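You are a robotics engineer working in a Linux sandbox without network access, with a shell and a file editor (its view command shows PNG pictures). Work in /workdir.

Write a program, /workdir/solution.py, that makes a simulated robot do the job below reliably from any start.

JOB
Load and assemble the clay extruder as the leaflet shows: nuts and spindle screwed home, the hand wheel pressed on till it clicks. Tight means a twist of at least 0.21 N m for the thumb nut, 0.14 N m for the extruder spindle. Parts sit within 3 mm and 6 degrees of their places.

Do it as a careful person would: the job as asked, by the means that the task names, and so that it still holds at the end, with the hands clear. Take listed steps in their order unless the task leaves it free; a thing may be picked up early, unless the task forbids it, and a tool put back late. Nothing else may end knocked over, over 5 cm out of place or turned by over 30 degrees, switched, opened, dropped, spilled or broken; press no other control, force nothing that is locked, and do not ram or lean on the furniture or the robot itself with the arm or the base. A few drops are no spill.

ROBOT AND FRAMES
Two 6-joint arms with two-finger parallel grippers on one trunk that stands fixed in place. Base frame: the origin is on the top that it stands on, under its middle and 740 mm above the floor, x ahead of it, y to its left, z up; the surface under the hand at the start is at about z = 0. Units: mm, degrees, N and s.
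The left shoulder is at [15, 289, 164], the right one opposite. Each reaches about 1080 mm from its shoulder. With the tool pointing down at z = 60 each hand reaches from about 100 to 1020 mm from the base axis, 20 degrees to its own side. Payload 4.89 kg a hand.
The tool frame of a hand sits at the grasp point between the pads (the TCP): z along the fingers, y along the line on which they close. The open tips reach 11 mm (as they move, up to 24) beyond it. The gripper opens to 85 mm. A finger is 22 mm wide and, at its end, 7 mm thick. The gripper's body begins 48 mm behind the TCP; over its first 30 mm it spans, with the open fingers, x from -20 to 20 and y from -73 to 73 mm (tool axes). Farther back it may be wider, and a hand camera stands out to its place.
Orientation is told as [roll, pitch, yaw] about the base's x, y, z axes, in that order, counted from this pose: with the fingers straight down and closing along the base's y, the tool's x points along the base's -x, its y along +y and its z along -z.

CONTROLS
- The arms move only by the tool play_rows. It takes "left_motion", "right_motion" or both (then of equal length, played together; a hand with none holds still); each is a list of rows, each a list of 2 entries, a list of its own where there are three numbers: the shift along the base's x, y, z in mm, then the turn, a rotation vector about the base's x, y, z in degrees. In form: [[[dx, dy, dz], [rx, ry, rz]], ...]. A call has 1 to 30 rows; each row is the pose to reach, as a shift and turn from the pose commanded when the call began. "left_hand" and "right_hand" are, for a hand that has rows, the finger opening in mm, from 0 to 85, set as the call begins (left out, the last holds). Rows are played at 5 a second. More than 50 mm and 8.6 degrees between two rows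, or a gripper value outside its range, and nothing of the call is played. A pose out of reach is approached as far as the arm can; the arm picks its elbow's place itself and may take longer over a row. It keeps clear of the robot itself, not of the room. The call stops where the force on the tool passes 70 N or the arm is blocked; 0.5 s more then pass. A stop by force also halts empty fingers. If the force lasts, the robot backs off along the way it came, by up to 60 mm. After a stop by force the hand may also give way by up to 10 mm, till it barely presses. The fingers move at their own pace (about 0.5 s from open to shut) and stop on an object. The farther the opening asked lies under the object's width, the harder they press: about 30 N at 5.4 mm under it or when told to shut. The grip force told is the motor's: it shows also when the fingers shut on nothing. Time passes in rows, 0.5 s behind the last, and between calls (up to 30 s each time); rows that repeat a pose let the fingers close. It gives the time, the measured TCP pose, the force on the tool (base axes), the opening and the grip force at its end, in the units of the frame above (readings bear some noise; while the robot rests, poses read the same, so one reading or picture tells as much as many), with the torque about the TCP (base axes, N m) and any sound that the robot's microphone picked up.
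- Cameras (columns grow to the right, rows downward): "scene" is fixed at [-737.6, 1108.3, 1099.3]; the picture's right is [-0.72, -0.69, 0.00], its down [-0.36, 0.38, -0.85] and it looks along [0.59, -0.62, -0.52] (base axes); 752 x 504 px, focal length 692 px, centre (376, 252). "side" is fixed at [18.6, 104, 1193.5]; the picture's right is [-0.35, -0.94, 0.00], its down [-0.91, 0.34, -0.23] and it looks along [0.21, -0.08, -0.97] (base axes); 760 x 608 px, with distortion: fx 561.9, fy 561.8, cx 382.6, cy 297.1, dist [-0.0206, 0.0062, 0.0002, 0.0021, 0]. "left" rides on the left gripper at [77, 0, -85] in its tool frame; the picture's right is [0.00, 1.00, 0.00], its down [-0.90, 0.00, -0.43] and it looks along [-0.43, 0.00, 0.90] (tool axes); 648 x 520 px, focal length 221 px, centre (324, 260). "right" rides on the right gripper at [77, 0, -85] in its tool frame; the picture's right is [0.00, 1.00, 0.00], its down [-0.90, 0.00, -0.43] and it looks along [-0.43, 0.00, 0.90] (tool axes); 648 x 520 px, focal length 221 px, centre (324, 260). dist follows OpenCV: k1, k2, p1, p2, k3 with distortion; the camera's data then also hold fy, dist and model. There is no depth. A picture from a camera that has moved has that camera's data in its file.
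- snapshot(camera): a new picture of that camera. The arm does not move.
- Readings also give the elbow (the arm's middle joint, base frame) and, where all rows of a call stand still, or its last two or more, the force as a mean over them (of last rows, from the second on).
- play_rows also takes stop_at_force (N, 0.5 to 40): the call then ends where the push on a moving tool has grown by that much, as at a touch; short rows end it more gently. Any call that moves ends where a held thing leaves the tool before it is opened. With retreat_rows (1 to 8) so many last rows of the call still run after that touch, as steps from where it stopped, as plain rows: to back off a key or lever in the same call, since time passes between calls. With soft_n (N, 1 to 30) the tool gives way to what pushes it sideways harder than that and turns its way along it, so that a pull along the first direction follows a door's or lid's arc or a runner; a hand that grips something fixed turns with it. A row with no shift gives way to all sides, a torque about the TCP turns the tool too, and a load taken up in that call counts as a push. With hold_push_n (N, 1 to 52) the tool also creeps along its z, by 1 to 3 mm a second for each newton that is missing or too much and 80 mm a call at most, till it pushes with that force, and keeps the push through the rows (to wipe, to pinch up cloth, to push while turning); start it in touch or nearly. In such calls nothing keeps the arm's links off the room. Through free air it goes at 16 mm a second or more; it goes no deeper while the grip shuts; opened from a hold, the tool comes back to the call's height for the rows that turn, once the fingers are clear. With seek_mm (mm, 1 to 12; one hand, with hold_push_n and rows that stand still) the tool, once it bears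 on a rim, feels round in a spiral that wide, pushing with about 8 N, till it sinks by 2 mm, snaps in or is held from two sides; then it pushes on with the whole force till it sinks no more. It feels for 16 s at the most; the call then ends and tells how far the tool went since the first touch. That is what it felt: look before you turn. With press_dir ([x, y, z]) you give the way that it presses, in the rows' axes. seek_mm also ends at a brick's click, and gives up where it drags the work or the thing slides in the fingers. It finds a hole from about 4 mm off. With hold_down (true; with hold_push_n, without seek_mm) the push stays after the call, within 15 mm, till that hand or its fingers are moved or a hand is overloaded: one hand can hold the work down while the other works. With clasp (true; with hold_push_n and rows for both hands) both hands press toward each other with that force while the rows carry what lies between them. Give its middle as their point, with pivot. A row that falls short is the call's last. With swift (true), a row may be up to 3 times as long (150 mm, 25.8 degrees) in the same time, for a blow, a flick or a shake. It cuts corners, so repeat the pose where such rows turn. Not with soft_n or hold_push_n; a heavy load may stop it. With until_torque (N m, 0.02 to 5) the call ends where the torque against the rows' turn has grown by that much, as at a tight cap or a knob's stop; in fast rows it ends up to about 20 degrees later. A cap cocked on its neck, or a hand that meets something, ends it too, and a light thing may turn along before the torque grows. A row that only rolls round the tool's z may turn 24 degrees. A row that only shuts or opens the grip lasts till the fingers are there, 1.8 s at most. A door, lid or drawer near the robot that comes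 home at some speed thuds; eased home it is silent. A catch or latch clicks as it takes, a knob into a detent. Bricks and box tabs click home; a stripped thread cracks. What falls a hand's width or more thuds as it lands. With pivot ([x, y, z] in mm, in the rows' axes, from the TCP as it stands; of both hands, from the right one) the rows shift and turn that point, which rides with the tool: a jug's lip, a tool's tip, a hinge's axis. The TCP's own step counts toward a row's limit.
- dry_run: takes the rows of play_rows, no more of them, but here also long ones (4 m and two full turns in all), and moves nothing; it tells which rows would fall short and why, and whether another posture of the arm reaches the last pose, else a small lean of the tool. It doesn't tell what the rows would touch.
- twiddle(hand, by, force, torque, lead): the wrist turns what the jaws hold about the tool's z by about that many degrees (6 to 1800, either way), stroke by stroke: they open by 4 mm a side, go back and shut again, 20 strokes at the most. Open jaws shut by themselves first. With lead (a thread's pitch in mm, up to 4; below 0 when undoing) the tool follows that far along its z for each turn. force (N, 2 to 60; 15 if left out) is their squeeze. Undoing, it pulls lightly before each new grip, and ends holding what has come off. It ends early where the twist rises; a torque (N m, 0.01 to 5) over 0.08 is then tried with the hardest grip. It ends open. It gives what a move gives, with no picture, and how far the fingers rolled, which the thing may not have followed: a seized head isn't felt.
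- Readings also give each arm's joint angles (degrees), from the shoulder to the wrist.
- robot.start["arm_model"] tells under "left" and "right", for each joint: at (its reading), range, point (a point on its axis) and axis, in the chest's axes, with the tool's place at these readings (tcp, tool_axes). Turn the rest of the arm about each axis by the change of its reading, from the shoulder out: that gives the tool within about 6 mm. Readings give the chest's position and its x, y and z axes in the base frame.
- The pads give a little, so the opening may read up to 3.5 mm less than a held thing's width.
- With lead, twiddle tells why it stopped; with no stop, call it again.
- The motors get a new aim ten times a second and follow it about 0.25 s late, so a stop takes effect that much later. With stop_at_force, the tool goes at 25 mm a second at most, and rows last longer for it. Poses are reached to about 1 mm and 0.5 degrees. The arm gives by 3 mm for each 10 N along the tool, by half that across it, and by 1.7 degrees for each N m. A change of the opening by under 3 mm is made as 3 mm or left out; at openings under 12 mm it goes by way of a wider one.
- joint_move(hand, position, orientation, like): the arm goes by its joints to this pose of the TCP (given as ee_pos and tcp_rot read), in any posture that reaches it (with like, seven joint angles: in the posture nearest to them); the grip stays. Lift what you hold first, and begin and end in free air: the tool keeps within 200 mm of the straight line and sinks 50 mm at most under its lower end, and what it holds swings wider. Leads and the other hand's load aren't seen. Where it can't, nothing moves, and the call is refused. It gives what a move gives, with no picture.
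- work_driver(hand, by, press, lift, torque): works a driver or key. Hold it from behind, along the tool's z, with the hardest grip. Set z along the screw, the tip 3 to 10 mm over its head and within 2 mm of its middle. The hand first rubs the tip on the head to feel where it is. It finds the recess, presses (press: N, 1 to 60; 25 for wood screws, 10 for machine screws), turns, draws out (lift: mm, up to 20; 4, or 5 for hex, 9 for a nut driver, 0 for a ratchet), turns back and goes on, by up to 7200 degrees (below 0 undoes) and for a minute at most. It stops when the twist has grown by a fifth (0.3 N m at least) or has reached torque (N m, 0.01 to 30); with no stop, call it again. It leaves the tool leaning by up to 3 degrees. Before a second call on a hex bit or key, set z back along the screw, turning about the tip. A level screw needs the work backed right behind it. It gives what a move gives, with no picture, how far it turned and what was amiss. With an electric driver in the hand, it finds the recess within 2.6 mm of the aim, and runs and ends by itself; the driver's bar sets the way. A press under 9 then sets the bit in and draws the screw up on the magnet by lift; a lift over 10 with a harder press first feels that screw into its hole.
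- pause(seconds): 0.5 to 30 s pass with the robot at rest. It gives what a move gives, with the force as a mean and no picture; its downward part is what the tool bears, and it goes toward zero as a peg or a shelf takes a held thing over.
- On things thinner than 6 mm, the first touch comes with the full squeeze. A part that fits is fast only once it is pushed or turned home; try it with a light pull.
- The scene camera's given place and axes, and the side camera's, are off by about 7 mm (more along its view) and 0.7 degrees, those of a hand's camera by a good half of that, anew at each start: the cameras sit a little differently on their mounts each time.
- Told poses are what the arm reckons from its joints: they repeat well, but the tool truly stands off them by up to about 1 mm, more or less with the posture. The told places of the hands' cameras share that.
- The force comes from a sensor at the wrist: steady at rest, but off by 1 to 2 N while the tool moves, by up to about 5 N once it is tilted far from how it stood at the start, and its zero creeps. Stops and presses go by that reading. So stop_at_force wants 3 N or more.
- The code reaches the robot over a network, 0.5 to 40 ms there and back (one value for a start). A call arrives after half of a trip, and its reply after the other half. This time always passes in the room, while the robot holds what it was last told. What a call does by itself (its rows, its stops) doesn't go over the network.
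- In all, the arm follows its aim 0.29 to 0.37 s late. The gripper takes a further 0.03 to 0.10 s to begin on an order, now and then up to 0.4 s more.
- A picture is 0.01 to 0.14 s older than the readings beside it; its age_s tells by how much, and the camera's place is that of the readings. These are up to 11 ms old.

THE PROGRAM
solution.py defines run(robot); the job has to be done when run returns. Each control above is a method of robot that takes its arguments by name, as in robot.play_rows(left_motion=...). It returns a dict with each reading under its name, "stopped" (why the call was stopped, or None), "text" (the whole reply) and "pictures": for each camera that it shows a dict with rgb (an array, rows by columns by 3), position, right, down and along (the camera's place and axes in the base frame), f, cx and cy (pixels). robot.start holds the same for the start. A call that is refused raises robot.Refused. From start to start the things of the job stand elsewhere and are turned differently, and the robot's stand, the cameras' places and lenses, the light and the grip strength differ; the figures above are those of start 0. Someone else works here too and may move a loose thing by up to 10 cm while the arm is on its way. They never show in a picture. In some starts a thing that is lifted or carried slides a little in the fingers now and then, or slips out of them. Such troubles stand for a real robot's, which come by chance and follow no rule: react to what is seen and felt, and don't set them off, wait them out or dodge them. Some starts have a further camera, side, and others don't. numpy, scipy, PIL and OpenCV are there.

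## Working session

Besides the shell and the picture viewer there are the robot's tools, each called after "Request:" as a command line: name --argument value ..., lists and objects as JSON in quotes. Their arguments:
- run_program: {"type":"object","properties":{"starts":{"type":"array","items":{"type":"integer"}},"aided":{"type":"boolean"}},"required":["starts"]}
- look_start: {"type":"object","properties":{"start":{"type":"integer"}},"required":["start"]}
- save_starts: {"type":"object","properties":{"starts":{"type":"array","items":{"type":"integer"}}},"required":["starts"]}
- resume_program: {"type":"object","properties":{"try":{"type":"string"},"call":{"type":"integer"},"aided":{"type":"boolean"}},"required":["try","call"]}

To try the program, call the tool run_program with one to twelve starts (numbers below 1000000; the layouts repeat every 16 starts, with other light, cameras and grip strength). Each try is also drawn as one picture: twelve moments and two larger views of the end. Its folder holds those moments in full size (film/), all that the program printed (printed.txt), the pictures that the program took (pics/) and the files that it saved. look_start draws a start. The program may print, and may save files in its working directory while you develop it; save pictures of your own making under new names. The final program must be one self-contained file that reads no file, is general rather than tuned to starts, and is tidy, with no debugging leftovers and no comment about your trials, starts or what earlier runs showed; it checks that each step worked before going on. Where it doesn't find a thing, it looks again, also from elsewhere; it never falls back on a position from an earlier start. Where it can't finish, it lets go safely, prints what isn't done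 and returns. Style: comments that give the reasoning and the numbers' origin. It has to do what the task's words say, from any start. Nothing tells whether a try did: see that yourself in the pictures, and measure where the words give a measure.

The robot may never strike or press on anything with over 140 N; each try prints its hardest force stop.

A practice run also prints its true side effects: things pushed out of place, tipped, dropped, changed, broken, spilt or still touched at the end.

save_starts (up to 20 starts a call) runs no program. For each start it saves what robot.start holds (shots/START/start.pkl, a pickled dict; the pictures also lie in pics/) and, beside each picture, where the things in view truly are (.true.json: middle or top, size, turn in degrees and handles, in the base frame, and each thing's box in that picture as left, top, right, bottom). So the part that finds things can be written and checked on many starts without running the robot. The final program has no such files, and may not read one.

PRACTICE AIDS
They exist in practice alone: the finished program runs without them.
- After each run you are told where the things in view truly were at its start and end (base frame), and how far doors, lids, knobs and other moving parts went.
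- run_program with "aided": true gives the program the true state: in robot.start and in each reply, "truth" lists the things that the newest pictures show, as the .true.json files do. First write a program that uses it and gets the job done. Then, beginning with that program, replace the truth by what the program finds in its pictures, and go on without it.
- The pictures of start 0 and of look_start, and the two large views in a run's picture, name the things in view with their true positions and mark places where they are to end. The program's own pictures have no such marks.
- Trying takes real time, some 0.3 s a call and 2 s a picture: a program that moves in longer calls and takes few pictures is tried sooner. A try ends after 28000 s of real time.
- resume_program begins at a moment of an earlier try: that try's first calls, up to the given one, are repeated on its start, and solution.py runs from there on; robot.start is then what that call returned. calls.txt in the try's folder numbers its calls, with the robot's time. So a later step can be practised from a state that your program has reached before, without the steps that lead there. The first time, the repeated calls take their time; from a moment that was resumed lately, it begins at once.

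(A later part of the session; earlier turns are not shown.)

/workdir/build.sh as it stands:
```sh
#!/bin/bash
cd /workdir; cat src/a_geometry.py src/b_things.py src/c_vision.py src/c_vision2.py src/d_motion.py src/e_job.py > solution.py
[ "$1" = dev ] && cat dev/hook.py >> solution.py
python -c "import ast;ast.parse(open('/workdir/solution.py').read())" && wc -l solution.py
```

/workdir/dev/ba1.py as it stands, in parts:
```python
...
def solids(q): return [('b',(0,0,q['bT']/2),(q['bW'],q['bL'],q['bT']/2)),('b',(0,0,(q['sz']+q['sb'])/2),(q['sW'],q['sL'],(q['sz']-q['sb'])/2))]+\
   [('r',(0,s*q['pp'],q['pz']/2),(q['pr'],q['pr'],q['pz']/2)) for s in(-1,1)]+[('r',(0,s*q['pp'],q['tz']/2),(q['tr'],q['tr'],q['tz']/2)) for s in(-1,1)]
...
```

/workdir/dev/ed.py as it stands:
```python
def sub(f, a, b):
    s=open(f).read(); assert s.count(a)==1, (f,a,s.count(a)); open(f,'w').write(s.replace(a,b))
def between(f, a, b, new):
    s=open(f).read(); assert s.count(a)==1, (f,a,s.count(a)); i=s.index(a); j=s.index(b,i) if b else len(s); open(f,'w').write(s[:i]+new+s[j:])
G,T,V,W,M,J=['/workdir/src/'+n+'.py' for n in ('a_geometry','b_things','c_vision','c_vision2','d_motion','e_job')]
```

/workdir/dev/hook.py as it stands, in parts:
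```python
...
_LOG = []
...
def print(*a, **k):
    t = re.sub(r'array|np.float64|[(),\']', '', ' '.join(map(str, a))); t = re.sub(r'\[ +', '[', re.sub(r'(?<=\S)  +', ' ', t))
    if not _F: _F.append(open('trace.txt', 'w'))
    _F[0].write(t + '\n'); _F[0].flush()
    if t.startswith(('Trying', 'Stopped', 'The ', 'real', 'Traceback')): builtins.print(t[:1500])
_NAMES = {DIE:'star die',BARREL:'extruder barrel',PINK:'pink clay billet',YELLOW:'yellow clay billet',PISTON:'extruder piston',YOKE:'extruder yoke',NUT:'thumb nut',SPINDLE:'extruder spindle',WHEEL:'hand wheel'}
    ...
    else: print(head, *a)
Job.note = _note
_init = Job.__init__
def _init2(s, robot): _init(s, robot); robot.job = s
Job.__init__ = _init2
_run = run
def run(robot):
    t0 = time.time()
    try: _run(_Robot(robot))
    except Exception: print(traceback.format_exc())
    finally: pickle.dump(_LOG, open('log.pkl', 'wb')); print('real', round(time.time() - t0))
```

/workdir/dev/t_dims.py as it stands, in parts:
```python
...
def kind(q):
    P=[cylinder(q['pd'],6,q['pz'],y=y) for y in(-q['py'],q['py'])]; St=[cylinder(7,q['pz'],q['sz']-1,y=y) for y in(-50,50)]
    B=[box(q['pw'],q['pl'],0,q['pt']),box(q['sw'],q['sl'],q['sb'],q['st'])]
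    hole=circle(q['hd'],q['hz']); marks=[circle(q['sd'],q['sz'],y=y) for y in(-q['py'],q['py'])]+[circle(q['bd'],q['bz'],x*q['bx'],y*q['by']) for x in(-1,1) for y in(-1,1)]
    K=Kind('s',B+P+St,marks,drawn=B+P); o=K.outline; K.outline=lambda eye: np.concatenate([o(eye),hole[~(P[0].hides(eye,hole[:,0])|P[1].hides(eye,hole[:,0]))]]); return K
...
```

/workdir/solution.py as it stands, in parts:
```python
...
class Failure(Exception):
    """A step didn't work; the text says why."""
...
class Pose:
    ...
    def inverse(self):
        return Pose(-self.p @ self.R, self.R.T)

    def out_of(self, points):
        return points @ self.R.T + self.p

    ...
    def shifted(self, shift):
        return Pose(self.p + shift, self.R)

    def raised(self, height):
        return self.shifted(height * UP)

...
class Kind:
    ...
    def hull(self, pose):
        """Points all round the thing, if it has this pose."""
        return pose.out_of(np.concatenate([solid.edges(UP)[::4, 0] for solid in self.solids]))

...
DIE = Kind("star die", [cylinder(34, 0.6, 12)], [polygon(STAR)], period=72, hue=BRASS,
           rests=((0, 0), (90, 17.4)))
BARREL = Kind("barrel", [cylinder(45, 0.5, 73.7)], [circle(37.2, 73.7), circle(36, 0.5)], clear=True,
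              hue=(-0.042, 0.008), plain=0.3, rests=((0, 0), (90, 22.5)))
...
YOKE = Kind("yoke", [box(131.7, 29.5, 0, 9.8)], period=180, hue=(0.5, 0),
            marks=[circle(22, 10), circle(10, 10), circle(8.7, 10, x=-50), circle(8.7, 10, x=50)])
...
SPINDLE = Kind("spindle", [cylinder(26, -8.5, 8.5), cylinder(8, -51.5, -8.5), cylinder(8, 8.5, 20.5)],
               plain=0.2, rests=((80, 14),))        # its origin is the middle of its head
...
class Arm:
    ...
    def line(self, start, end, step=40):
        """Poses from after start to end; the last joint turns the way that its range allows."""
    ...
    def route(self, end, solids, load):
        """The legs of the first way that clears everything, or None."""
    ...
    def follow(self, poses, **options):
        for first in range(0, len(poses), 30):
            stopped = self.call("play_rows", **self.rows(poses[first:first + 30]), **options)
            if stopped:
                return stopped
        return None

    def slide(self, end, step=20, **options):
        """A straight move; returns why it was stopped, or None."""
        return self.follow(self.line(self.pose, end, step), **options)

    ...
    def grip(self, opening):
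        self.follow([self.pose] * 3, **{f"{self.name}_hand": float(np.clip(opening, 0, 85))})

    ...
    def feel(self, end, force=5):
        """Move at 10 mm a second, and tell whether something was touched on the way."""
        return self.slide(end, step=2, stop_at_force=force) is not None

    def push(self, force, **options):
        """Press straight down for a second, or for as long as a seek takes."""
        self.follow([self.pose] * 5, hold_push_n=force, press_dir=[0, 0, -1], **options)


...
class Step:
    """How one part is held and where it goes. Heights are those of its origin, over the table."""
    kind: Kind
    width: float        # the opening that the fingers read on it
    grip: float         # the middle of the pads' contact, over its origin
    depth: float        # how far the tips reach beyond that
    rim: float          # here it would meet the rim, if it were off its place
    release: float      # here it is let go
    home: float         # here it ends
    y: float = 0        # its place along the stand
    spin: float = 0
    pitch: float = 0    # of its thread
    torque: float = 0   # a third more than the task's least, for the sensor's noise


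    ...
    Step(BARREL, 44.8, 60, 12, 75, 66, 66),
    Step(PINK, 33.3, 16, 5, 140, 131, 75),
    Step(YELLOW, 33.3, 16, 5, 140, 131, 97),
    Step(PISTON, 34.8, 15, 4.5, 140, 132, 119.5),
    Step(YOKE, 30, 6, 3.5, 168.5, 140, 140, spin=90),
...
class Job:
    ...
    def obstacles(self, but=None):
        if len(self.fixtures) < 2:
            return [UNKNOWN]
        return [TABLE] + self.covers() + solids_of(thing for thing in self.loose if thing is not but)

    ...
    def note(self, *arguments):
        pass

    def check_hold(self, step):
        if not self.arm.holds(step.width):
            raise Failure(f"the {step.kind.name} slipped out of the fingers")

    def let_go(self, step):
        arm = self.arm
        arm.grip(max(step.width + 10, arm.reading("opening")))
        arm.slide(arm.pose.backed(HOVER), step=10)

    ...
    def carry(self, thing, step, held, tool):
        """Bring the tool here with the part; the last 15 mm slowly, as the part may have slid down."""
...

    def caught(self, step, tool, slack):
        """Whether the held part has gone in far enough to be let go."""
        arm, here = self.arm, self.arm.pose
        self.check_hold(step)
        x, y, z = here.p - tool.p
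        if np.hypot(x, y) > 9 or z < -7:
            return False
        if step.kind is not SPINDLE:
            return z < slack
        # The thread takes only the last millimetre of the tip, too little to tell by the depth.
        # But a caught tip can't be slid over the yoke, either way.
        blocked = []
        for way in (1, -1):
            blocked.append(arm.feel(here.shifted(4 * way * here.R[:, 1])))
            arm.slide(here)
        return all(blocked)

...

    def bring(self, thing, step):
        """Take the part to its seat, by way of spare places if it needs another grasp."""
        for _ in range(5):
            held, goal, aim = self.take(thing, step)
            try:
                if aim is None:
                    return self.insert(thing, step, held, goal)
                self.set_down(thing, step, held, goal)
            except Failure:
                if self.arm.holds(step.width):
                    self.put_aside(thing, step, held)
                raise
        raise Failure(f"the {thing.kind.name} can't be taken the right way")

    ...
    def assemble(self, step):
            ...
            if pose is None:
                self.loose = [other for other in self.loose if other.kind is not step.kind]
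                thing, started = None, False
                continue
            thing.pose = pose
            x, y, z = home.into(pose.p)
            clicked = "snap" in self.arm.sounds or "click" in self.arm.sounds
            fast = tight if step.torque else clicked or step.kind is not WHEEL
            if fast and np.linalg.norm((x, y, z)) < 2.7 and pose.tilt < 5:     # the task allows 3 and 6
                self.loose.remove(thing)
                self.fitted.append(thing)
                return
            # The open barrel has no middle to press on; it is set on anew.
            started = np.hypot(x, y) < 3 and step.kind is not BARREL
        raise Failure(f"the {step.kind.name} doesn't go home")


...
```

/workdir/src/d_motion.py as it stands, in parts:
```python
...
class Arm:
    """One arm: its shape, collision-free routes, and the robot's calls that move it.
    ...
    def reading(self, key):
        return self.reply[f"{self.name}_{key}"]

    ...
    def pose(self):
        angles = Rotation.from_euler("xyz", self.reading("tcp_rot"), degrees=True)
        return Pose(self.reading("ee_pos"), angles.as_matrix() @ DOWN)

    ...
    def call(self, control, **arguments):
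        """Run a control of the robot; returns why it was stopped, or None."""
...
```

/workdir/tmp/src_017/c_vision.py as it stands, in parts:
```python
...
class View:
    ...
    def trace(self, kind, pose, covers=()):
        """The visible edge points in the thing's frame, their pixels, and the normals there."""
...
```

```bash
cd /workdir; grep -A22 "yoke located" runs/019_start47/trace.txt | grep -v quality | cut -c1-150; echo; grep -B3 -A9 "Trying" runs/019_start37/trace.txt | cut -c1-150; echo; grep -B4 -A12 "Trying" runs/019_start39/trace.txt | cut -c1-150
cat > dev/stats.py <<'E'
import sys,re,glob,numpy as np
Q={};L={};I={};S={}
for f in sorted(sum([glob.glob(f'/workdir/runs/{a}*/trace.txt') for a in sys.argv[1:]],[])):
    s=f.split('start')[1].split('/')[0]; q=None
    for l in open(f):
        name=l[7:13].strip()
        v=[np.array(x.split(),float) for x in re.findall(r'\[([-\d. e]+)\]',l)]
        if ' located ' in l: L.setdefault(name,[]).append((float(l.split('located')[1].split()[0]),np.linalg.norm(v[0])))
        if ' quality ' in l: q=float(l.split()[-1])
        if ' inspected [' in l: Q.setdefault(name,[]).append(q); I.setdefault(name,[]).append(v[0])
        if ' err [' in l and np.abs(v[-1]).max()>(2.5 if name in('spindl','hand w') else 2): print(s,l.strip()[:110])
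        if ' felt ' in l: S.setdefault(name,[0,0])[0]+=1
        if ' sought ' in l: S[name][1]+=1
for k in Q:
    a=np.array(L[k]); i=np.array(I[k]); i=i[i[:,2]<4]
    print(f"{k:7} locate q {a[:,0].min():.2f}/{np.median(a[:,0]):.2f} shift {a[:,1].max():.1f} | inspect q {min(Q[k]):.2f}/{np.median(Q[k]):.2f} xy {np.hypot(i[:,0],i[:,1]).max():.1f} z {i[:,2].min():.1f}..{i[:,2].max():.1f} tilt {np.hypot(i[:,3],i[:,4]).max():.1f} seeks {S[k][1]}/{S[k][0]}")
E
python dev/stats.py 019
```

```text
 450 r yoke located 0.86 [0.3 -0.3 0. ]
 456 r yoke grasped [523.9 -173.8 25.7] lean 0 op 29.9 38.5 err [-1.2 -0.2 -0. ] tilt 1 0
 458 r yoke lifted lean 0 op 29.9 38.8 err [-1.3 -0.1 -0.3] tilt 1 0
 467 r yoke carried lean 0 op 29.9 38.6 err [-0.8 -0.5 -0.5] tilt 0 0
 469 r yoke felt [-0.2 -0.3 27.6] F [-0.6 0.2 0.3] True
   stop 470 it sank and bears again or is held from two sides; the commanded pose is now the measured one
 470 r yoke sought [0.6 -0.8 9.6] F [-1.4 -0.4 1.0] [[0.2 -0.1 -17.3]]
 480 r yoke inspected [0.9 0.3 9.5 -0.4 -0.1 0.1] [0.5 0.3 155. ] 0
 487 r yoke pressed [0.1 0.4 -0.5] F [-2.2 -0.9 5.4] None
 497 r yoke inspected [1. 0.4 9.4 -0.4 -0.1 0. ] [0.5 0.3 155. ] 0
 504 r yoke pressed [0.3 -0.4 -0.5] F [-1.9 -1.1 6.0] None
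 514 r yoke inspected [1. 0.2 9.5 -0.4 -0.2 0. ] [0.5 0.3 155. ] 0
 521 r yoke pressed [0. -0.2 -0.6] F [-1.9 -0.7 5.7] None
 531 r yoke inspected [1.1 0.1 9.4 -0.6 -0.1 0.1] [0.5 0.3 155. ] 0
 538 r yoke pressed [-0.4 0.3 -0.3] F [-1.3 -0.9 5.9] None
 548 r yoke inspected [1.1 0.2 9.4 -0.5 -0.1 0.1] [1.5 0.3 155. ] 0
 555 r yoke pressed [0.8 0.1 -0.6] F [-2.2 -0.8 5.5] None

 600 r quality 0.74
 600 r yoke inspected [-0.3 0.1 0.2 -0.5 0.1 0.8] [-0.8 -0.3 145. ] 0
 607 r thumb located 0.79 [0.3 -0.2 0. ]
Trying again: the fingers didnt get the thumb nut.
 615 r thumb trouble
 615 r thumb inspected None [-31.8 -166.3 8. ] 0
 675 l thumb located 0.84 [-0.3 -0.2 0. ]
 681 l thumb grasped [439.2 64.1 29.5] lean 0 op 27.6 20.6 err [0.2 0.1 0. ] tilt 0 0
 683 l thumb lifted lean 0 op 27.6 20.5 err [0.1 0.3 -0.3] tilt 0 0
 692 l thumb carried lean 0 op 27.6 20.7 err [0.8 -0.2 0.3] tilt 1 0
 694 l thumb felt [-0.5 -0.6 -0.7] F [-2.3 -1.0 0.7] False
 704 l quality 0.76
 704 l thumb inspected [-0. 0.1 7.7 0.3 -0.1 0. ] [-0.5 -50.3 166. ] 0

 500 r yoke grasped [491.7 -56.1 26.4] lean 0 op 30.0 31.7 err [-0.7 1. -0. ] tilt 0 0
 502 r yoke lifted lean 0 op 30.0 31.6 err [-0.8 1.4 -0.1] tilt 0 0
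   heard thud call 505
   stop 505 the held thing left the tool; the commanded pose is now the measured one
Trying again: the right hand was stopped on its way: stopped in row 4 right hand: the held thing left the tool; the commanded pose is now the measured
 505 r yoke trouble
 505 r yoke inspected None [178.6 -70.6 65. ] 0
 565 l yoke located 0.87 [0.5 -0.2 0. ]
 571 l yoke grasped [491.5 -55.9 26.5] lean 0 op 30.0 31.8 err [-0.4 -0.1 0. ] tilt 0 0
 573 l yoke lifted lean 0 op 30.0 31.8 err [-0.4 0.4 -0.1] tilt 0 0
 582 l yoke carried lean 0 op 30.0 31.7 err [0. -0.2 0.4] tilt 0 0
 584 l yoke felt [0.4 0.2 10.1] F [0.4 1.3 1.1] True
   stop 585 it sank and bears again or is held from two sides; the commanded pose is now the measured one
 585 l yoke sought [0.3 -0.3 0.2] F [0.6 0.8 0.9] [[0.1 -0.7 -9.9]]
 596 l quality 0.71
 596 l yoke inspected [-0.1 0.4 0.3 0.3 -0.2 0.1] [0.7 -0.4 145. ] 0
 603 l thumb located 0.72 [-0.2 -0.5 0. ]Traceback (most recent call last):
  File "/workdir/dev/stats.py", line 13, in <module>
    if ' sought ' in l: S[name][1]+=1
                        ~^^^^^^
KeyError: 'yoke s'
```

```bash
cd /workdir && sed -i 's/name=l\[7:13\].strip()/name=l[7:11]/; s/(.spindl.,.hand w.)/("spin","hand")/' dev/stats.py && python dev/stats.py 019; sed -n 606,617p runs/019_start37/calls.txt; cat src/a_geometry.py src/b_things.py src/c_vision.py src/c_vision2.py src/d_motion.py > solution.py && cat >> solution.py <<'E'

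np.set_printoptions(precision=1, suppress=True)
def run(robot):
    arm = Arm(robot, "right")
    for k in range(2):
        print(arm.pose.p, arm.pose.lean, arm.reading('opening'), arm.reading('finger_force'), arm.reply['text'][:150]); arm.call('pause', seconds=0.5)
E
```

```text
35 730 r spindl grasped [361.8 -46.4 30.4] lean 35 op 25.5 34.5 err [2.6 -1. 2.2] tilt 80 80
37 830 r spindl lifted lean 35 op 25.6 21.6 err [2.9 0.7 2.1] tilt 80 80
37 839 r spindl carried lean 45 op 25.6 21.6 err [1.9 -0. 2.7] tilt 1 0
39 377 l pink b lifted lean 0 op 32.3 23.6 err [-0. 1.4 3.4] tilt 0 0
39 386 l pink b carried lean 0 op 32.3 22.9 err [-0.2 1.7 2.7] tilt 0 0
39 738 r spindl carried lean 45 op 25.6 31.3 err [1.5 0.4 2.8] tilt 1 0
43 521 r spindl grasped [240. -192.4 30.1] lean 0 op 25.5 18.1 err [2.8 0.1 0.3] tilt 80 80
43 523 r spindl lifted lean 0 op 25.5 18.8 err [3.5 -0.1 0.7] tilt 80 80
43 531 r spindl carried lean 0 op 25.5 18.8 err [3.2 -0.3 -0.1] tilt 80 80
star    locate q 0.65/0.81 shift 1.7 | inspect q 0.66/0.87 xy 0.7 z -1.3..-0.2 tilt 0.6 seeks 2/12
barr    locate q 0.56/0.61 shift 0.7 | inspect q 0.49/0.55 xy 1.5 z -0.8..0.7 tilt 0.3 seeks 0/12
pink    locate q 0.64/0.76 shift 1.2 | inspect q 0.47/0.58 xy 2.9 z -0.6..0.4 tilt 1.5 seeks 0/12
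yell    locate q 0.63/0.71 shift 0.9 | inspect q 0.50/0.56 xy 2.3 z -1.2..0.1 tilt 1.3 seeks 0/12
pist    locate q 0.55/0.71 shift 2.4 | inspect q 0.51/0.65 xy 0.9 z -1.7..0.9 tilt 2.5 seeks 0/12
yoke    locate q 0.83/0.88 shift 1.1 | inspect q 0.71/0.82 xy 0.9 z -0.7..0.3 tilt 1.1 seeks 6/12
thum    locate q 0.72/0.81 shift 1.3 | inspect q 0.60/0.73 xy 0.5 z -0.9..0.4 tilt 1.2 seeks 3/22
spin    locate q 0.28/0.44 shift 5.4 | inspect q 0.48/0.56 xy 1.1 z -0.9..1.2 tilt 1.0 seeks 1/11
hand    locate q 0.63/0.72 shift 1.3 | inspect q 0.56/0.63 xy 1.3 z -1.5..1.6 tilt 3.6 seeks 6/11
606 553.8 s play_rows
607 553.8 s snapshot
608 555.7 s play_rows
609 558.0 s play_rows
610 558.8 s play_rows
611 559.7 s play_rows
612 560.5 s play_rows
613 562.0 s play_rows
614 563.5 s play_rows
615 565.5 s play_rows
616 565.5 s dry_run
617 567.4 s play_rows
```

Request:
resume_program --try "019_start37" --call 613

```text
start 37: the program ran to its end; ended at 564 s after 2 calls; force stops 0; side effects: none; picture: runs/020_start37/film.png
truly, at the start (base frame, mm): star die middle [94.0, -61.0, 6.0], turned 50.0 degrees; extruder barrel middle [289.0, 207.0, 37.0], turned -134.0 degrees; pink clay billet middle [368.0, -2.0, 11.0], turned 40.0 degrees; yellow clay billet middle [149.0, 218.0, 11.0], turned 93.0 degrees; extruder piston middle [130.0, 53.0, 10.0], turned -71.0 degrees; extruder yoke middle [461.0, -206.0, 5.0], turned 178.0 degrees; thumb nut middle [234.0, -101.0, 8.0], turned -159.0 degrees; thumb nut middle [439.0, 64.0, 8.0], turned 9.0 degrees; extruder spindle middle [303.0, -126.0, 11.0], turned -127.0 degrees; hand wheel middle [143.0, -167.0, 10.0], turned -142.0 degrees; leaflet middle [509.0, 419.0, 133.0], turned -92.0 degrees; spindle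 rest middle [245.0, -270.0, 12.0], turned -90.0 degrees
truly, at the end (base frame, mm): star die middle [265.0, 65.0, 69.0], turned -93.0 degrees; extruder barrel middle [266.0, 65.0, 103.0], turned -163.0 degrees; pink clay billet middle [266.0, 67.0, 86.0], turned 74.0 degrees; yellow clay billet middle [265.0, 66.0, 108.0], turned 96.0 degrees; extruder piston middle [266.0, 65.0, 129.0], turned -102.0 degrees; extruder yoke middle [265.0, 65.0, 145.0], turned -89.0 degrees; thumb nut middle [215.0, -181.0, 8.0], turned -158.0 degrees; thumb nut middle [439.0, 64.0, 8.0], turned 9.0 degrees; extruder spindle middle [303.0, -126.0, 11.0], turned -127.0 degrees; hand wheel middle [143.0, -167.0, 10.0], turned -142.0 degrees; spindle rest middle [245.0, -270.0, 12.0], turned -90.0 degrees; leaflet middle [509.0, 419.0, 133.0], turned -92.0 degrees; blue clay billet middle [285.0, 390.0, 11.0], turned -90.0 degrees; ribbon die middle [185.0, 285.0, 6.0], turned -90.0 degrees
[ 234.3 -100.8   29.1] 0.4472128689413921 21.7 0.1 clock: 562.0
left_ee_pos: [399.8, 430.3, 330.7]
left_tcp_rot: [-0.3, 0.0, 25.1]
left_ft_force: [-0.2, -0.1, 0.2]
left_mean force: [-0.31, -0.15, 0.08]
[ 234.3 -100.8   29.1] 0.4472128689413921 21.7 0.0 clock: 563.0
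left_ee_pos: [399.8, 430.3, 330.7]
left_tcp_rot: [-0.3, 0.0, 25.1]
left_ft_force: [-0.3, 0.1, -0.2]
left_mean force: [-0.33, -0.11, 0.1]
```

```bash
cd /workdir && python - <<'E'
exec(open('/workdir/dev/ed.py').read())
between(J,'    def caught(','    def bring(','''    def caught(self, step, height, slack):
        """Whether the held part, so high over where it is let go, has gone in far enough."""
        if step.kind is not SPINDLE:
            return height < slack
        # The thread takes only the last millimetre of the tip, too little to tell by the height.
        # But a caught tip can't be slid over the yoke, either way.
        arm, here, blocked = self.arm, self.arm.pose, []
        for way in (1, -1):
            blocked.append(arm.feel(here.shifted(4 * way * here.R[:, 1])))
            arm.slide(here)
        return all(blocked)

    def insert(self, thing, step, held, goal):
        """Lower the part by feel; where it meets an edge, feel round for the way in."""
        arm, tool, depth = self.arm, goal @ held.inverse(), step.rim - step.release
        self.carry(thing, step, held, tool.raised(depth + 10))
        touched = arm.feel(tool.raised(-1.5))
        self.note("felt", thing, tool, touched)
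        # The yoke may catch twice: on the studs' ends, and where their threads end. A part that
        # stays high after that, but is past the rim, has slid down in the fingers.
        for seeks, slack in enumerate((1.5, 1.5, max(4, depth - 3))):
            if seeks:
                arm.push(10, seek_mm=5)
                self.note("sought", thing, tool, [v for k, v in arm.reply.items() if "first touch" in k])
            x, y, z = arm.pose.p - tool.p
            self.check_hold(step)
            if np.hypot(x, y) > 9 or z < -7:
                break
            if self.caught(step, z, slack):
                thing.pose = goal
                return self.let_go(step)
        arm.slide(arm.pose.raised(tool.p[2] + depth + 25 - arm.pose.p[2]), step=5)
        raise Failure(f"the {step.kind.name} doesn't find its way in")

''')
sub(J,'''            if fast and np.linalg.norm((x, y, z)) < 2.7 and pose.tilt < 5:     # the task allows 3 and 6
''','''            centred = np.hypot(x, y) < 2.5 + step.play      # the task allows 3 mm and 6 degrees
            if fast and centred and z < 2.5 and pose.tilt < 5:
''')
sub(J,'''            # The open barrel has no middle to press on; it is set on anew.
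            started = np.hypot(x, y) < 3 and step.kind is not BARREL
''','''            # What can be gripped again and isn't screwed or pressed on is better set in anew.
            started = centred and step.kind not in (DIE, BARREL, YOKE)
''')
sub(J,'''    spin: float = 0
''','''    spin: float = 0
    play: float = 0     # its seat leaves it this much room to each side
''')
sub(J,'131, 75),','131, 75, play=2),'); sub(J,'131, 97),','131, 97, play=2),'); sub(J,'132, 119.5),','132, 119.5, play=1),')
E
cat > dev/drop.py <<'E'

# ===== development only: let parts fall on purpose, to practise the recovery =====
_rng = []; _dropped = set()
_carry = Job.carry
def _carry2(job, thing, step, held, tool):
    arm = job.arm
    if not _rng: _rng.append(np.random.default_rng(int(abs(arm.stand.p[0]) * 1000) + SEED))
    g = _rng[0]; i = len(job.fitted)
    if i not in _dropped and (_dropped.add(i) or g.random() < CHANCE):
        legs = arm.route(tool.raised(15), job.obstacles(but=thing), thing.kind.hull(held))
        poses = sum(legs, []); n = g.integers(1, len(poses))
        for leg in legs:
            if n <= 0: break
            part = leg[:n]; n -= len(leg)
            if len(part) < len(leg) or n == 0:
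                part = arm.line(arm.pose, part[-1])
                if len(part) > 2: arm.follow(part[:-2]); part = part[-2:]
                arm.follow(part, **{f'{arm.name}_hand': step.width + 4})
            else: arm.follow(arm.line(arm.pose, leg[-1]))
        arm.grip(step.width + 12); arm.grip(step.width - 6)
        print(f'{arm.robot.n:4} DROP {thing.kind.name} from', (arm.pose @ held).p - arm.stand.p)
        raise Failure('dropped on purpose')
    return _carry(job, thing, step, held, tool)
Job.carry = _carry2
E
python - <<'E'
exec(open('/workdir/dev/ed.py').read())
H='/workdir/dev/hook.py'
sub(H,"Job.note = _note\n","""Job.note = _note
_stock = Job.take_stock
def _stock2(job, views, fallen=None):
    ok = _stock(job, views, fallen)
    if fallen:
        T = {}
        for p in _LOG[-12:]:
            for t in p['truth'] or []:
                if t['name'] == _NAMES[fallen]: T[tuple(np.round(t['centre'] - job.arm.stand.p).astype(int).tolist())] = t['tilt']
        print(f'{job.arm.robot.n:4} STOCK', fallen.name, ok, [(t.pose.out_of(fallen.solids[0].pose.p) - job.arm.stand.p, round(t.pose.tilt)) for t in job.loose if t.kind is fallen], 'true', T)
    return ok
Job.take_stock = _stock2
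""")
sub(H,"if t.startswith(('Trying', ","if 'on purpose' not in t and t.startswith(('Trying', ")
E
./build.sh dev; (echo "SEED = 1; CHANCE = 0.6"; cat dev/drop.py) >> solution.py
```

```text
1378 solution.py
```

Request:
run_program --starts '[47,42,44,45,46,48,49,50]' --aided true

```text
start 47: the program ran to its end; ended at 783 s after 661 calls; force stops 0; side effects: none; picture: runs/021_start47/film.png
truly, at the start (base frame, mm): star die middle [59.0, 75.0, 6.0], turned 171.0 degrees; extruder barrel middle [247.0, 98.0, 37.0], turned 97.0 degrees; pink clay billet middle [282.0, 183.0, 11.0], turned 172.0 degrees; yellow clay billet middle [390.0, -14.0, 11.0], turned -87.0 degrees; extruder piston middle [228.0, -273.0, 10.0], turned 153.0 degrees; extruder yoke middle [525.0, -175.0, 5.0], turned -163.0 degrees; thumb nut middle [264.0, -157.0, 8.0], turned -130.0 degrees; thumb nut middle [338.0, -178.0, 8.0], turned -9.0 degrees; extruder spindle middle [328.0, -110.0, 13.0], turned -83.0 degrees; hand wheel middle [427.0, -80.0, 10.0], turned -171.0 degrees; leaflet middle [449.0, 288.0, 133.0], turned -89.0 degrees; spindle rest middle [245.0, -370.0, 12.0], turned -90.0 degrees
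truly, at the end (base frame, mm): star die middle [265.0, -35.0, 69.0], turned -52.0 degrees; extruder barrel middle [278.0, -32.0, 107.0], turned 68.0 degrees; pink clay billet middle [282.0, 183.0, 11.0], turned 172.0 degrees; yellow clay billet middle [390.0, -14.0, 11.0], turned -87.0 degrees; extruder piston middle [228.0, -273.0, 10.0], turned 153.0 degrees; extruder yoke middle [525.0, -175.0, 5.0], turned -163.0 degrees; thumb nut middle [264.0, -157.0, 8.0], turned -130.0 degrees; thumb nut middle [338.0, -178.0, 8.0], turned -9.0 degrees; extruder spindle middle [328.0, -110.0, 13.0], turned -83.0 degrees; hand wheel middle [427.0, -80.0, 10.0], turned -171.0 degrees; leaflet middle [449.0, 288.0, 133.0], turned -89.0 degrees; spindle rest middle [245.0, -370.0, 12.0], turned -90.0 degrees; blue clay billet middle [285.0, 290.0, 11.0], turned -90.0 degrees
Stopped: the barrel is not to be seen. Not done: barrel pink billet yellow billet piston yoke thumb nut thumb nut spindle hand wheel.
real 686

start 42: the program ran to its end; ended at 1971 s after 1409 calls; force stops 0; side effects: none; picture: runs/021_start42/film.png
truly, at the start (base frame, mm): star die middle [184.0, -117.0, 6.0], turned 108.0 degrees; extruder barrel middle [158.0, 351.0, 37.0], turned -40.0 degrees; pink clay billet middle [319.0, 156.0, 11.0], turned -138.0 degrees; yellow clay billet middle [389.0, 222.0, 11.0], turned 163.0 degrees; extruder piston middle [249.0, -184.0, 10.0], turned -61.0 degrees; extruder yoke middle [366.0, -285.0, 5.0], turned -77.0 degrees; thumb nut middle [290.0, -258.0, 8.0], turned -18.0 degrees; thumb nut middle [253.0, -67.0, 8.0], turned -118.0 degrees; extruder spindle middle [503.0, -171.0, 11.0], turned -150.0 degrees; hand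 wheel middle [356.0, -139.0, 10.0], turned 31.0 degrees; leaflet middle [555.0, 217.0, 133.0], turned -95.0 degrees; spindle rest middle [295.0, -320.0, 12.0], turned -90.0 degrees
truly, at the end (base frame, mm): 
Trying again: the thumb nut doesnt find its way in.
Trying again: the thumb nut doesnt find its way in.
Trying again: the thumb nut doesnt find its way in.
Trying again: the thumb nut doesnt find its way in.
Trying again: the thumb nut doesnt find its way in.
Trying again: the thumb nut doesnt find its way in.
Trying again: the right hand was stopped on its way: stopped in row 9 right hand: the arm was blocked hand on something outside; the commanded pose is now the measured one.
Trying again: the right hand was stopped on its way: stopped in row 9 right hand: the arm was blocked hand on something outside; the commanded pose is now the measured one.
Trying again: the thumb nut doesnt find its way in.
Stopped: the thumb nut doesnt go home. Not done: thumb nut spindle hand wheel.
real 1209

start 44: the program ran to its end; ended at 2961 s after 2156 calls; force stops 0; side effects: none; picture: runs/021_start44/film.png
truly, at the start (base frame, mm): star die middle [412.0, 265.0, 6.0], turned 113.0 degrees; extruder barrel middle [308.0, 321.0, 37.0], turned 55.0 degrees; pink clay billet middle [226.0, 130.0, 11.0], turned 180.0 degrees; yellow clay billet middle [450.0, 103.0, 11.0], turned -83.0 degrees; extruder piston middle [317.0, -308.0, 10.0], turned 21.0 degrees; extruder yoke middle [287.0, -27.0, 5.0], turned -162.0 degrees; thumb nut middle [449.0, -80.0, 8.0], turned 169.0 degrees; thumb nut middle [271.0, -137.0, 8.0], turned -109.0 degrees; extruder spindle middle [224.0, -298.0, 11.0], turned 163.0 degrees; hand wheel middle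 [203.0, 58.0, 10.0], turned 51.0 degrees; leaflet middle [582.0, 413.0, 133.0], turned -86.0 degrees; spindle rest middle [295.0, -220.0, 12.0], turned -90.0 degrees
truly, at the end (base frame, mm): star die middle [315.0, 115.0, 69.0], turned 59.0 degrees; extruder barrel middle [308.0, 321.0, 37.0], turned 55.0 degrees; pink clay billet middle [226.0, 130.0, 11.0], turned 180.0 degrees; yellow clay billet middle [450.0, 103.0, 11.0], turned -83.0 degrees; extruder piston middle [317.0, -308.0, 10.0], turned 21.0 degrees; extruder yoke middle [287.0, -27.0, 5.0], turned -162.0 degrees; thumb nut middle [449.0, -80.0, 8.0], turned 169.0 degrees; thumb nut middle [271.0, -137.0, 8.0], turned -109.0 degrees; extruder spindle middle [224.0, -298.0, 11.0], turned 163.0 degrees; hand wheel middle [203.0, 58.0, 10.0], turned 51.0 degrees; leaflet middle [582.0, 413.0, 133.0], turned -86.0 degrees; blue clay billet middle [335.0, 440.0, 11.0], turned -90.0 degrees; ribbon die middle [235.0, 335.0, 6.0], turned -90.0 degrees; spindle rest middle [295.0, -220.0, 12.0], turned -90.0 degrees
Trying again: the fingers didnt get the barrel.
Trying again: the fingers didnt get the barrel.
Trying again: the barrel isnt where it was seen.
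Trying again: the fingers didnt get the barrel.
Trying again: the fingers didnt get the barrel.
Trying again: the barrel isnt where it was seen.
Trying again: the fingers didnt get the barrel.
Trying again: the fingers didnt get the barrel.
Trying again: the fingers didnt get the barrel.
Trying again: the fingers didnt get the barrel.
Stopped: the barrel doesnt go home. Not done: barrel pink billet yellow billet piston yoke thumb nut thumb nut spindle hand wheel.
real 2147

start 45: the program ran to its end; ended at 4483 s after 1447 calls; force stops 0; side effects: press nut was dropped, not set down; press yoke was dropped, not set down; press nut was dropped, not set down; picture: runs/021_start45/film.png
truly, at the start (base frame, mm): star die middle [187.0, 70.0, 6.0], turned 53.0 degrees; extruder barrel middle [385.0, 148.0, 37.0], turned 134.0 degrees; pink clay billet middle [168.0, 234.0, 11.0], turned 9.0 degrees; yellow clay billet middle [274.0, 171.0, 11.0], turned -94.0 degrees; extruder piston middle [145.0, -85.0, 10.0], turned 74.0 degrees; extruder yoke middle [283.0, -207.0, 5.0], turned -88.0 degrees; thumb nut middle [431.0, -256.0, 8.0], turned 3.0 degrees; thumb nut middle [186.0, -7.0, 8.0], turned 121.0 degrees; extruder spindle middle [528.0, -156.0, 11.0], turned 40.0 degrees; hand wheel middle [54.0, -173.0, 10.0], turned 89.0 degrees; leaflet middle [542.0, 204.0, 133.0], turned -91.0 degrees
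truly, at the end (base frame, mm): star die middle [315.0, 15.0, 69.0], turned -21.0 degrees; extruder barrel middle [315.0, 14.0, 103.0], turned 91.0 degrees; pink clay billet middle [315.0, 15.0, 86.0], turned -27.0 degrees; yellow clay billet middle [313.0, 14.0, 108.0], turned 17.0 degrees; extruder piston middle [315.0, 14.0, 128.0], turned 73.0 degrees; extruder yoke middle [314.0, 15.0, 145.0], turned -90.0 degrees; thumb nut middle [315.0, 65.0, 158.0], turned -23.0 degrees; thumb nut middle [315.0, -35.0, 158.0], turned 35.0 degrees; extruder spindle middle [314.0, 16.0, 174.0], turned 109.0 degrees; hand wheel middle [54.0, -173.0, 10.0], turned 89.0 degrees; blue clay billet middle [335.0, 340.0, 11.0], turned -90.0 degrees; spindle rest middle [295.0, -320.0, 12.0], turned -90.0 degrees; leaflet middle [542.0, 204.0, 133.0], turned -91.0 degrees; ribbon die middle [235.0, 235.0, 6.0], turned -90.0 degrees
Trying again: the spindle doesnt find its way in.
Stopped: the spindle doesnt go home. Not done: spindle hand wheel.
real 2339

start 46: the program ran to its end; ended at 575 s after 421 calls; force stops 0; side effects: none; picture: runs/021_start46/film.png
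truly, at the start (base frame, mm): star die middle [202.0, 62.0, 6.0], turned 168.0 degrees; extruder barrel middle [379.0, 68.0, 37.0], turned -103.0 degrees; pink clay billet middle [281.0, 349.0, 11.0], turned -64.0 degrees; yellow clay billet middle [134.0, 197.0, 11.0], turned -178.0 degrees; extruder piston middle [397.0, -298.0, 10.0], turned -105.0 degrees; extruder yoke middle [489.0, -36.0, 5.0], turned -130.0 degrees; thumb nut middle [353.0, -185.0, 8.0], turned -16.0 degrees; thumb nut middle [323.0, -250.0, 8.0], turned -39.0 degrees; extruder spindle middle [269.0, -168.0, 11.0], turned 16.0 degrees; hand wheel middle [185.0, -44.0, 10.0], turned 113.0 degrees; leaflet middle [608.0, 278.0, 133.0], turned -95.0 degrees
truly, at the end (base frame, mm): star die middle [315.0, -35.0, 69.0], turned 97.0 degrees; extruder barrel middle [449.0, 219.0, 23.0], turned -149.0 degrees; pink clay billet middle [281.0, 349.0, 11.0], turned -64.0 degrees; yellow clay billet middle [134.0, 197.0, 11.0], turned -178.0 degrees; extruder piston middle [397.0, -298.0, 10.0], turned -105.0 degrees; extruder yoke middle [489.0, -36.0, 5.0], turned -130.0 degrees; thumb nut middle [353.0, -185.0, 8.0], turned -16.0 degrees; thumb nut middle [323.0, -250.0, 8.0], turned -39.0 degrees; extruder spindle middle [269.0, -168.0, 11.0], turned 16.0 degrees; hand wheel middle [185.0, -44.0, 10.0], turned 113.0 degrees; spindle rest middle [295.0, -370.0, 12.0], turned -90.0 degrees; leaflet middle [608.0, 278.0, 133.0], turned -95.0 degrees; blue clay billet middle [335.0, 290.0, 11.0], turned -90.0 degrees; ribbon die middle [235.0, 185.0, 6.0], turned -90.0 degrees
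Stopped: the barrel is not to be seen. Not done: barrel pink billet yellow billet piston yoke thumb nut thumb nut spindle hand wheel.
real 561

start 48: the program ran to its end; ended at 1455 s after 1104 calls; force stops 0; side effects: none; picture: runs/021_start48/film.png
truly, at the start (base frame, mm): star die middle [95.0, 28.0, 6.0], turned 18.0 degrees; extruder barrel middle [429.0, 5.0, 37.0], turned -76.0 degrees; pink clay billet middle [293.0, 327.0, 11.0], turned -26.0 degrees; yellow clay billet middle [316.0, 74.0, 11.0], turned 41.0 degrees; extruder piston middle [339.0, -209.0, 10.0], turned 179.0 degrees; extruder yoke middle [496.0, -122.0, 5.0], turned 176.0 degrees; thumb nut middle [235.0, -247.0, 8.0], turned -174.0 degrees; thumb nut middle [402.0, -520.0, 8.0], turned 71.0 degrees; extruder spindle middle [154.0, -136.0, 11.0], turned 167.0 degrees; hand wheel middle [401.0, -296.0, 10.0], turned 28.0 degrees; leaflet middle [603.0, 189.0, 133.0], turned -97.0 degrees; spindle rest middle [295.0, -420.0, 12.0], turned -90.0 degrees; blue clay billet middle [335.0, 240.0, 11.0], turned -90.0 degrees
truly, at the end (base frame, mm): star die middle [315.0, -85.0, 69.0], turned -94.0 degrees; extruder barrel middle [315.0, -86.0, 103.0], turned -62.0 degrees; pink clay billet middle [314.0, -85.0, 86.0], turned 53.0 degrees; yellow clay billet middle [316.0, -85.0, 108.0], turned 30.0 degrees; extruder piston middle [315.0, -85.0, 129.0], turned 169.0 degrees; extruder yoke middle [315.0, -86.0, 145.0], turned -90.0 degrees; thumb nut middle [315.0, -135.0, 158.0], turned -121.0 degrees; thumb nut middle [550.0, 28.0, 11.0], turned 160.0 degrees; extruder spindle middle [153.0, -135.0, 11.0], turned 160.0 degrees; hand wheel middle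 [401.0, -296.0, 10.0], turned 28.0 degrees; spindle rest middle [295.0, -420.0, 12.0], turned -90.0 degrees; blue clay billet middle [335.0, 240.0, 11.0], turned -90.0 degrees; leaflet middle [602.0, 191.0, 133.0], turned -97.0 degrees; clay flower middle [265.0, 732.0, 29.0], turned -90.0 degrees
Trying again: the right hand finds no free way.
Trying again: the thumb nut slipped out of the fingers.
Trying again: the right hand was stopped on its way: stopped in row 18 right hand: the held thing left the tool; the commanded pose is now the measured one.
Trying again: the right hand was stopped on its way: stopped in row 13 right hand: the held thing left the tool; the commanded pose is now the measured one.
Stopped: the thumb nut is not to be seen. Not done: thumb nut spindle hand wheel.
real 977

start 49: the program ran to its end; ended at 465 s after 347 calls; force stops 0; side effects: none; picture: runs/021_start49/film.png
truly, at the start (base frame, mm): star die middle [135.0, 109.0, 6.0], turned 43.0 degrees; extruder barrel middle [370.0, -101.0, 37.0], turned 169.0 degrees; pink clay billet middle [185.0, 275.0, 11.0], turned 106.0 degrees; yellow clay billet middle [286.0, -171.0, 11.0], turned -37.0 degrees; extruder piston middle [275.0, -290.0, 10.0], turned -117.0 degrees; extruder yoke middle [454.0, -181.0, 5.0], turned -67.0 degrees; thumb nut middle [86.0, -50.0, 8.0], turned 162.0 degrees; thumb nut middle [154.0, 1.0, 8.0], turned -163.0 degrees; extruder spindle middle [-3.0, -233.0, 11.0], turned -157.0 degrees; hand wheel middle [188.0, -457.0, 10.0], turned 94.0 degrees; leaflet middle [470.0, 302.0, 133.0], turned -106.0 degrees
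truly, at the end (base frame, mm): star die middle [265.0, -35.0, 69.0], turned -34.0 degrees; extruder barrel middle [337.0, -59.0, 27.0], turned -45.0 degrees; pink clay billet middle [185.0, 275.0, 11.0], turned 106.0 degrees; yellow clay billet middle [286.0, -171.0, 11.0], turned -37.0 degrees; extruder piston middle [275.0, -290.0, 10.0], turned -117.0 degrees; extruder yoke middle [454.0, -181.0, 5.0], turned -67.0 degrees; thumb nut middle [86.0, -50.0, 8.0], turned 162.0 degrees; thumb nut middle [154.0, 1.0, 8.0], turned -163.0 degrees; extruder spindle middle [-3.0, -233.0, 11.0], turned -157.0 degrees; hand wheel middle [188.0, -457.0, 10.0], turned 94.0 degrees; leaflet middle [470.0, 302.0, 133.0], turned -106.0 degrees; spindle rest middle [245.0, -370.0, 12.0], turned -90.0 degrees; blue clay billet middle [285.0, 290.0, 11.0], turned -90.0 degrees
Stopped: the barrel is not to be seen. Not done: barrel pink billet yellow billet piston yoke thumb nut thumb nut spindle hand wheel.
real 460

start 50: the program ran to its end; ended at 1564 s after 1125 calls; force stops 0; side effects: none; picture: runs/021_start50/film.png
truly, at the start (base frame, mm): star die middle [109.0, -1.0, 6.0], turned -77.0 degrees; extruder barrel middle [142.0, 205.0, 37.0], turned 4.0 degrees; pink clay billet middle [241.0, 166.0, 11.0], turned -44.0 degrees; yellow clay billet middle [430.0, 23.0, 11.0], turned -30.0 degrees; extruder piston middle [203.0, 71.0, 10.0], turned -42.0 degrees; extruder yoke middle [344.0, -229.0, 5.0], turned 170.0 degrees; thumb nut middle [222.0, -1.0, 8.0], turned -99.0 degrees; thumb nut middle [256.0, -122.0, 8.0], turned 146.0 degrees; extruder spindle middle [483.0, -265.0, 11.0], turned -94.0 degrees; hand wheel middle [486.0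, -79.0, 10.0], turned -90.0 degrees; leaflet middle [573.0, 331.0, 133.0], turned -81.0 degrees
truly, at the end (base frame, mm): star die middle [315.0, 15.0, 69.0], turned 141.0 degrees; extruder barrel middle [315.0, 16.0, 103.0], turned 4.0 degrees; pink clay billet middle [316.0, 15.0, 86.0], turned -56.0 degrees; yellow clay billet middle [314.0, 15.0, 108.0], turned -13.0 degrees; extruder piston middle [316.0, 16.0, 129.0], turned -41.0 degrees; extruder yoke middle [314.0, 16.0, 145.0], turned -90.0 degrees; thumb nut middle [315.0, -35.0, 158.0], turned -101.0 degrees; thumb nut middle [304.0, 27.0, 158.0], turned -162.0 degrees; extruder spindle middle [483.0, -265.0, 11.0], turned -94.0 degrees; hand wheel middle [486.0, -79.0, 10.0], turned -90.0 degrees; leaflet middle [573.0, 331.0, 133.0], turned -81.0 degrees; blue clay billet middle [335.0, 340.0, 11.0], turned -90.0 degrees; spindle rest middle [295.0, -320.0, 12.0], turned -90.0 degrees; ribbon die middle [235.0, 235.0, 6.0], turned -90.0 degrees
Trying again: the barrel isnt where it was seen.
Stopped: the thumb nut is not to be seen. Not done: thumb nut spindle hand wheel.
real 1086
```

```bash
cd /workdir; for s in 42 44 45 46 47 48 49 50; do echo == $s; grep -E "DROP|STOCK|barrel located|grasped.*tilt (9|18)0" runs/021_start$s/trace.txt | cut -c1-170 | sed 's/ True / T /; s/ False / F /' | awk '!s[substr($0,6)]++' | head -16; done
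```

```text
== 42
 140 DROP star die from [-131.8 -132.1 130.3]
 193 STOCK star die T [[-130.1 -132.5 6.3] 0] true {-130 -133 6: 0}
 254 l barrel located 0.51 [0.8 -0.8 0. ]
 306 DROP pink billet from [0.1 0.3 194.8]
 367 STOCK pink billet T [[17.7 244. 11.4] 0] true {17 244 11: 180}
 384 l pink b grasped [331.9 258.4 34.3] lean 0 op 33.2 18.5 err [0.1 0.6 0. ] tilt 180 0
 596 DROP thumb nut from [-23.5 -245.9 193. ]
 649 STOCK thumb nut T [[-61.4 -259.7 10.5] 0] true {-62 -261 8: 180 0 -50 158: 0}
 666 r thumb grasped [253.9 -244.5 29.8] lean 20 op 27.5 19.0 err [-1.3 -0. -0.5] tilt 180 0
 747 STOCK thumb nut T [[205.1 -294.3 10.5] 0] true {206 -295 8: 180 0 -50 158: 0}
 764 r thumb grasped [518.8 -279.9 29.1] lean 1 op 27.5 18.5 err [-2.1 0. -0. ] tilt 180 0
 845 STOCK thumb nut T [[204.6 -292.4 10.5] 0] true {}
 859 r thumb grasped [519.7 -279.6 29.3] lean 0 op 27.5 18.4 err [-2.3 -0.5 -0. ] tilt 180 0
 940 STOCK thumb nut T [[204.5 -292.7 10.5] 0] true {207 -295 8: 180 0 -50 158: 0}
 957 r thumb grasped [520.2 -279.9 29.7] lean 0 op 27.5 18.8 err [-2.7 -0.4 -0. ] tilt 180 0
1038 STOCK thumb nut T [[206.4 -294. 10.5] 0] true {}
== 44
 263 STOCK barrel T [[-452.9 117.3 22.5] 90] true {-7 207 37: 0}
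 281 l barrel located 0.76 [0.2 10.3 0. ]
 293 l barrel located 0.65 [0.9 9.2 0. ]
 307 l barrel located 0.66 [-3.7 7.4 0. ]
 368 STOCK barrel F [] true {-7 207 37: 0}
 472 STOCK barrel T [[-456.5 119.5 22.5] 90] true {-7 207 37: 0}
 491 l barrel located 0.77 [1. 9.5 0. ]
 503 l barrel located 0.69 [0.4 8.6 0. ]
 517 l barrel located 0.64 [-2.1 7.6 0. ]
 682 STOCK barrel T [[-454.3 118.3 22.5] 90] true {-7 207 37: 0}
 702 l barrel located 0.19 [-7.9 0. 0. ]
 859 STOCK barrel T [[-456.3 118.5 22.5] 90] true {-7 207 37: 0}
 878 l barrel located 0.75 [-0.5 10.3 0. ]
 890 l barrel located 0.71 [3.5 8.5 0. ]
 904 l barrel located 0.7 [-2. 7.8 0. ]
1069 STOCK barrel T [[-456.8 119.4 22.5] 90] true {-7 207 37: 0}
== 45
 135 DROP star die from [-127.4 55.3 95.6]
 188 STOCK star die T [[-126.7 56.9 6.3] 0] true {-126 57 6: 0}
 236 l barrel located 0.66 [-0.2 0.4 0. ]
 297 DROP pink billet from [-129.4 213.3 56.7]
 350 STOCK pink billet T [[-128.6 241.7 11.4] 0] true {-128 242 11: 0}
 449 DROP yellow billet from [-42.1 155.8 128.3]
 502 STOCK yellow billet T [[-70.2 152.9 16.5] 90] true {-70 153 17: 90}
 538 l yellow grasped [264.8 170.5 28.4] lean 40 op 32.8 17.7 err [-0.5 -0.3 0.2] tilt 90 90
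 566 l yellow grasped [359. 181.4 33.8] lean 0 op 33.2 17.7 err [-1. 0.5 -0. ] tilt 180 0
 615 DROP piston from [-0.7 0.5 164.4]
 677 STOCK piston T [[-73.2 -38.5 10. ] 0] true {-73 -38 10: 0}
 747 DROP yoke from [-5.7 -37.7 193.8]
 809 STOCK yoke T [[-94.3 -47.1 4.9] 0] true {-94 -47 5: 180}
 823 l yoke grasped [218.1 -40. 28.8] lean 35 op 30.0 17.5 err [-0.2 -0. -0.2] tilt 180 0
 868 DROP thumb nut from [-129.8 -20.4 194.1]
 921 STOCK thumb nut T [[-113.6 -11.1 10.5] 0 [115.7 -270.5 10.5] 0] true {116 -271 8: 0 -113 -11 8: 0}
== 46
 136 DROP star die from [-85.4 73.9 201. ]
 189 STOCK star die T [[-112.3 96.5 6.3] 0] true {-112 96 6: 0}
 237 l barrel located 0.64 [0.2 0. 0. ]
 252 DROP barrel from [40.9 65. 209.6]
 313 STOCK barrel F [] true {134 253 23: 90}
 365 STOCK barrel F [] true {133 254 23: 90}
== 47
 267 DROP star die from [95.8 74.4 132.8]
 320 STOCK star die F [] true {128 93 6: 0}
 372 STOCK star die T [[125.8 94.4 6.3] 0] true {127 93 6: 0}
 477 l barrel located 0.61 [0.2 0.4 0. ]
 492 DROP barrel from [0.7 -0.1 174. ]
 553 STOCK barrel F [] true {15 2 107: 15}
 605 STOCK barrel F [] true {14 2 107: 15}
== 48
 178 DROP star die from [-126.9 159.2 49.2]
 231 STOCK star die T [[-169.8 145.1 6.3] 0] true {-170 146 6: 0}
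 286 STOCK star die T [[-169.9 144.7 6.3] 0] true {-170 145 6: 0}
 330 l barrel located 0.64 [0.2 0.1 0. ]
 344 DROP barrel from [115. 89.2 210.2]
 397 STOCK barrel T [[115.2 88.8 37.1] 0] true {115 90 37: 0}
 404 r barrel located 0.62 [0.6 -0.5 0. ]
 469 DROP pink billet from [-4.1 416.4 56.6]
 522 STOCK pink billet T [[-29.4 428.3 16.5] 90] true {-29 428 17: 90}
 546 l pink b grasped [306. 333.2 27.2] lean 40 op 33.1 24.6 err [0.8 -0.4 -0. ] tilt 90 90
 575 l pink b grasped [400.1 140. 34.8] lean 0 op 33.1 24.5 err [0.4 -0.7 -0. ] tilt 180 0
 839 STOCK thumb nut T [[144.1 -422.9 5.5] 180] true {0 -50 158: 0 144 -422 8: 180}
 858 r thumb grasped [467.1 -513.3 27.2] lean 48 op 28.1 25.0 err [-0.2 -0.1 -0.2] tilt 180 180
 916 STOCK thumb nut T [[-172.1 -74.5 14. ] 90] true {0 -50 158: 0 -172 -77 14: 90}
 937 r thumb grasped [143.2 -157.2 33.1] lean 20 op 27.5 25.4 err [-0.4 0.4 -0.1] tilt 90 90
 996 STOCK thumb nut F [] true {0 -50 158: 0 235 113 11: 0}
== 49
 163 r barrel located 0.54 [0. 0.5 0. ]
 178 DROP barrel from [-0.4 -0.6 159.3]
 239 STOCK barrel F [] true {72 -23 27: 98}
 291 STOCK barrel F [] true {73 -24 27: 98}
== 50
 186 DROP star die from [9.2 100.6 201.1]
 239 STOCK star die T [[-14. 91.3 6.3] 0] true {-15 90 11: 18}
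 356 l barrel located 0.1 [-4.9 6.8 0. ]
 409 STOCK barrel T [[-238.5 157.4 37.1] 0] true {-239 156 37: 0}
 420 l barrel located 0.59 [0.7 -0.8 0. ]
 434 DROP barrel from [-178.1 116.7 159.9]
 487 STOCK barrel T [[-238.3 157.9 37.1] 0] true {-239 156 37: 0}
 498 l barrel located 0.6 [0.5 -0.9 0. ]
 536 l barrel located 0.58 [0.2 -0.2 0. ]
 622 DROP yellow billet from [38.3 2.7 164.1]
 684 STOCK yellow billet T [[142.2 26.5 11.4] 0] true {141 25 11: 0}
 781 DROP yoke from [28.9 -245. 93.1]
 834 STOCK yoke T [[28.6 -244.4 4.9] 0] true {28 -245 5: 0}
 955 DROP thumb nut from [-0.3 50.2 193. ]
1017 STOCK thumb nut F [] true {-1 -51 158: 0 -12 11 158: 0}
```

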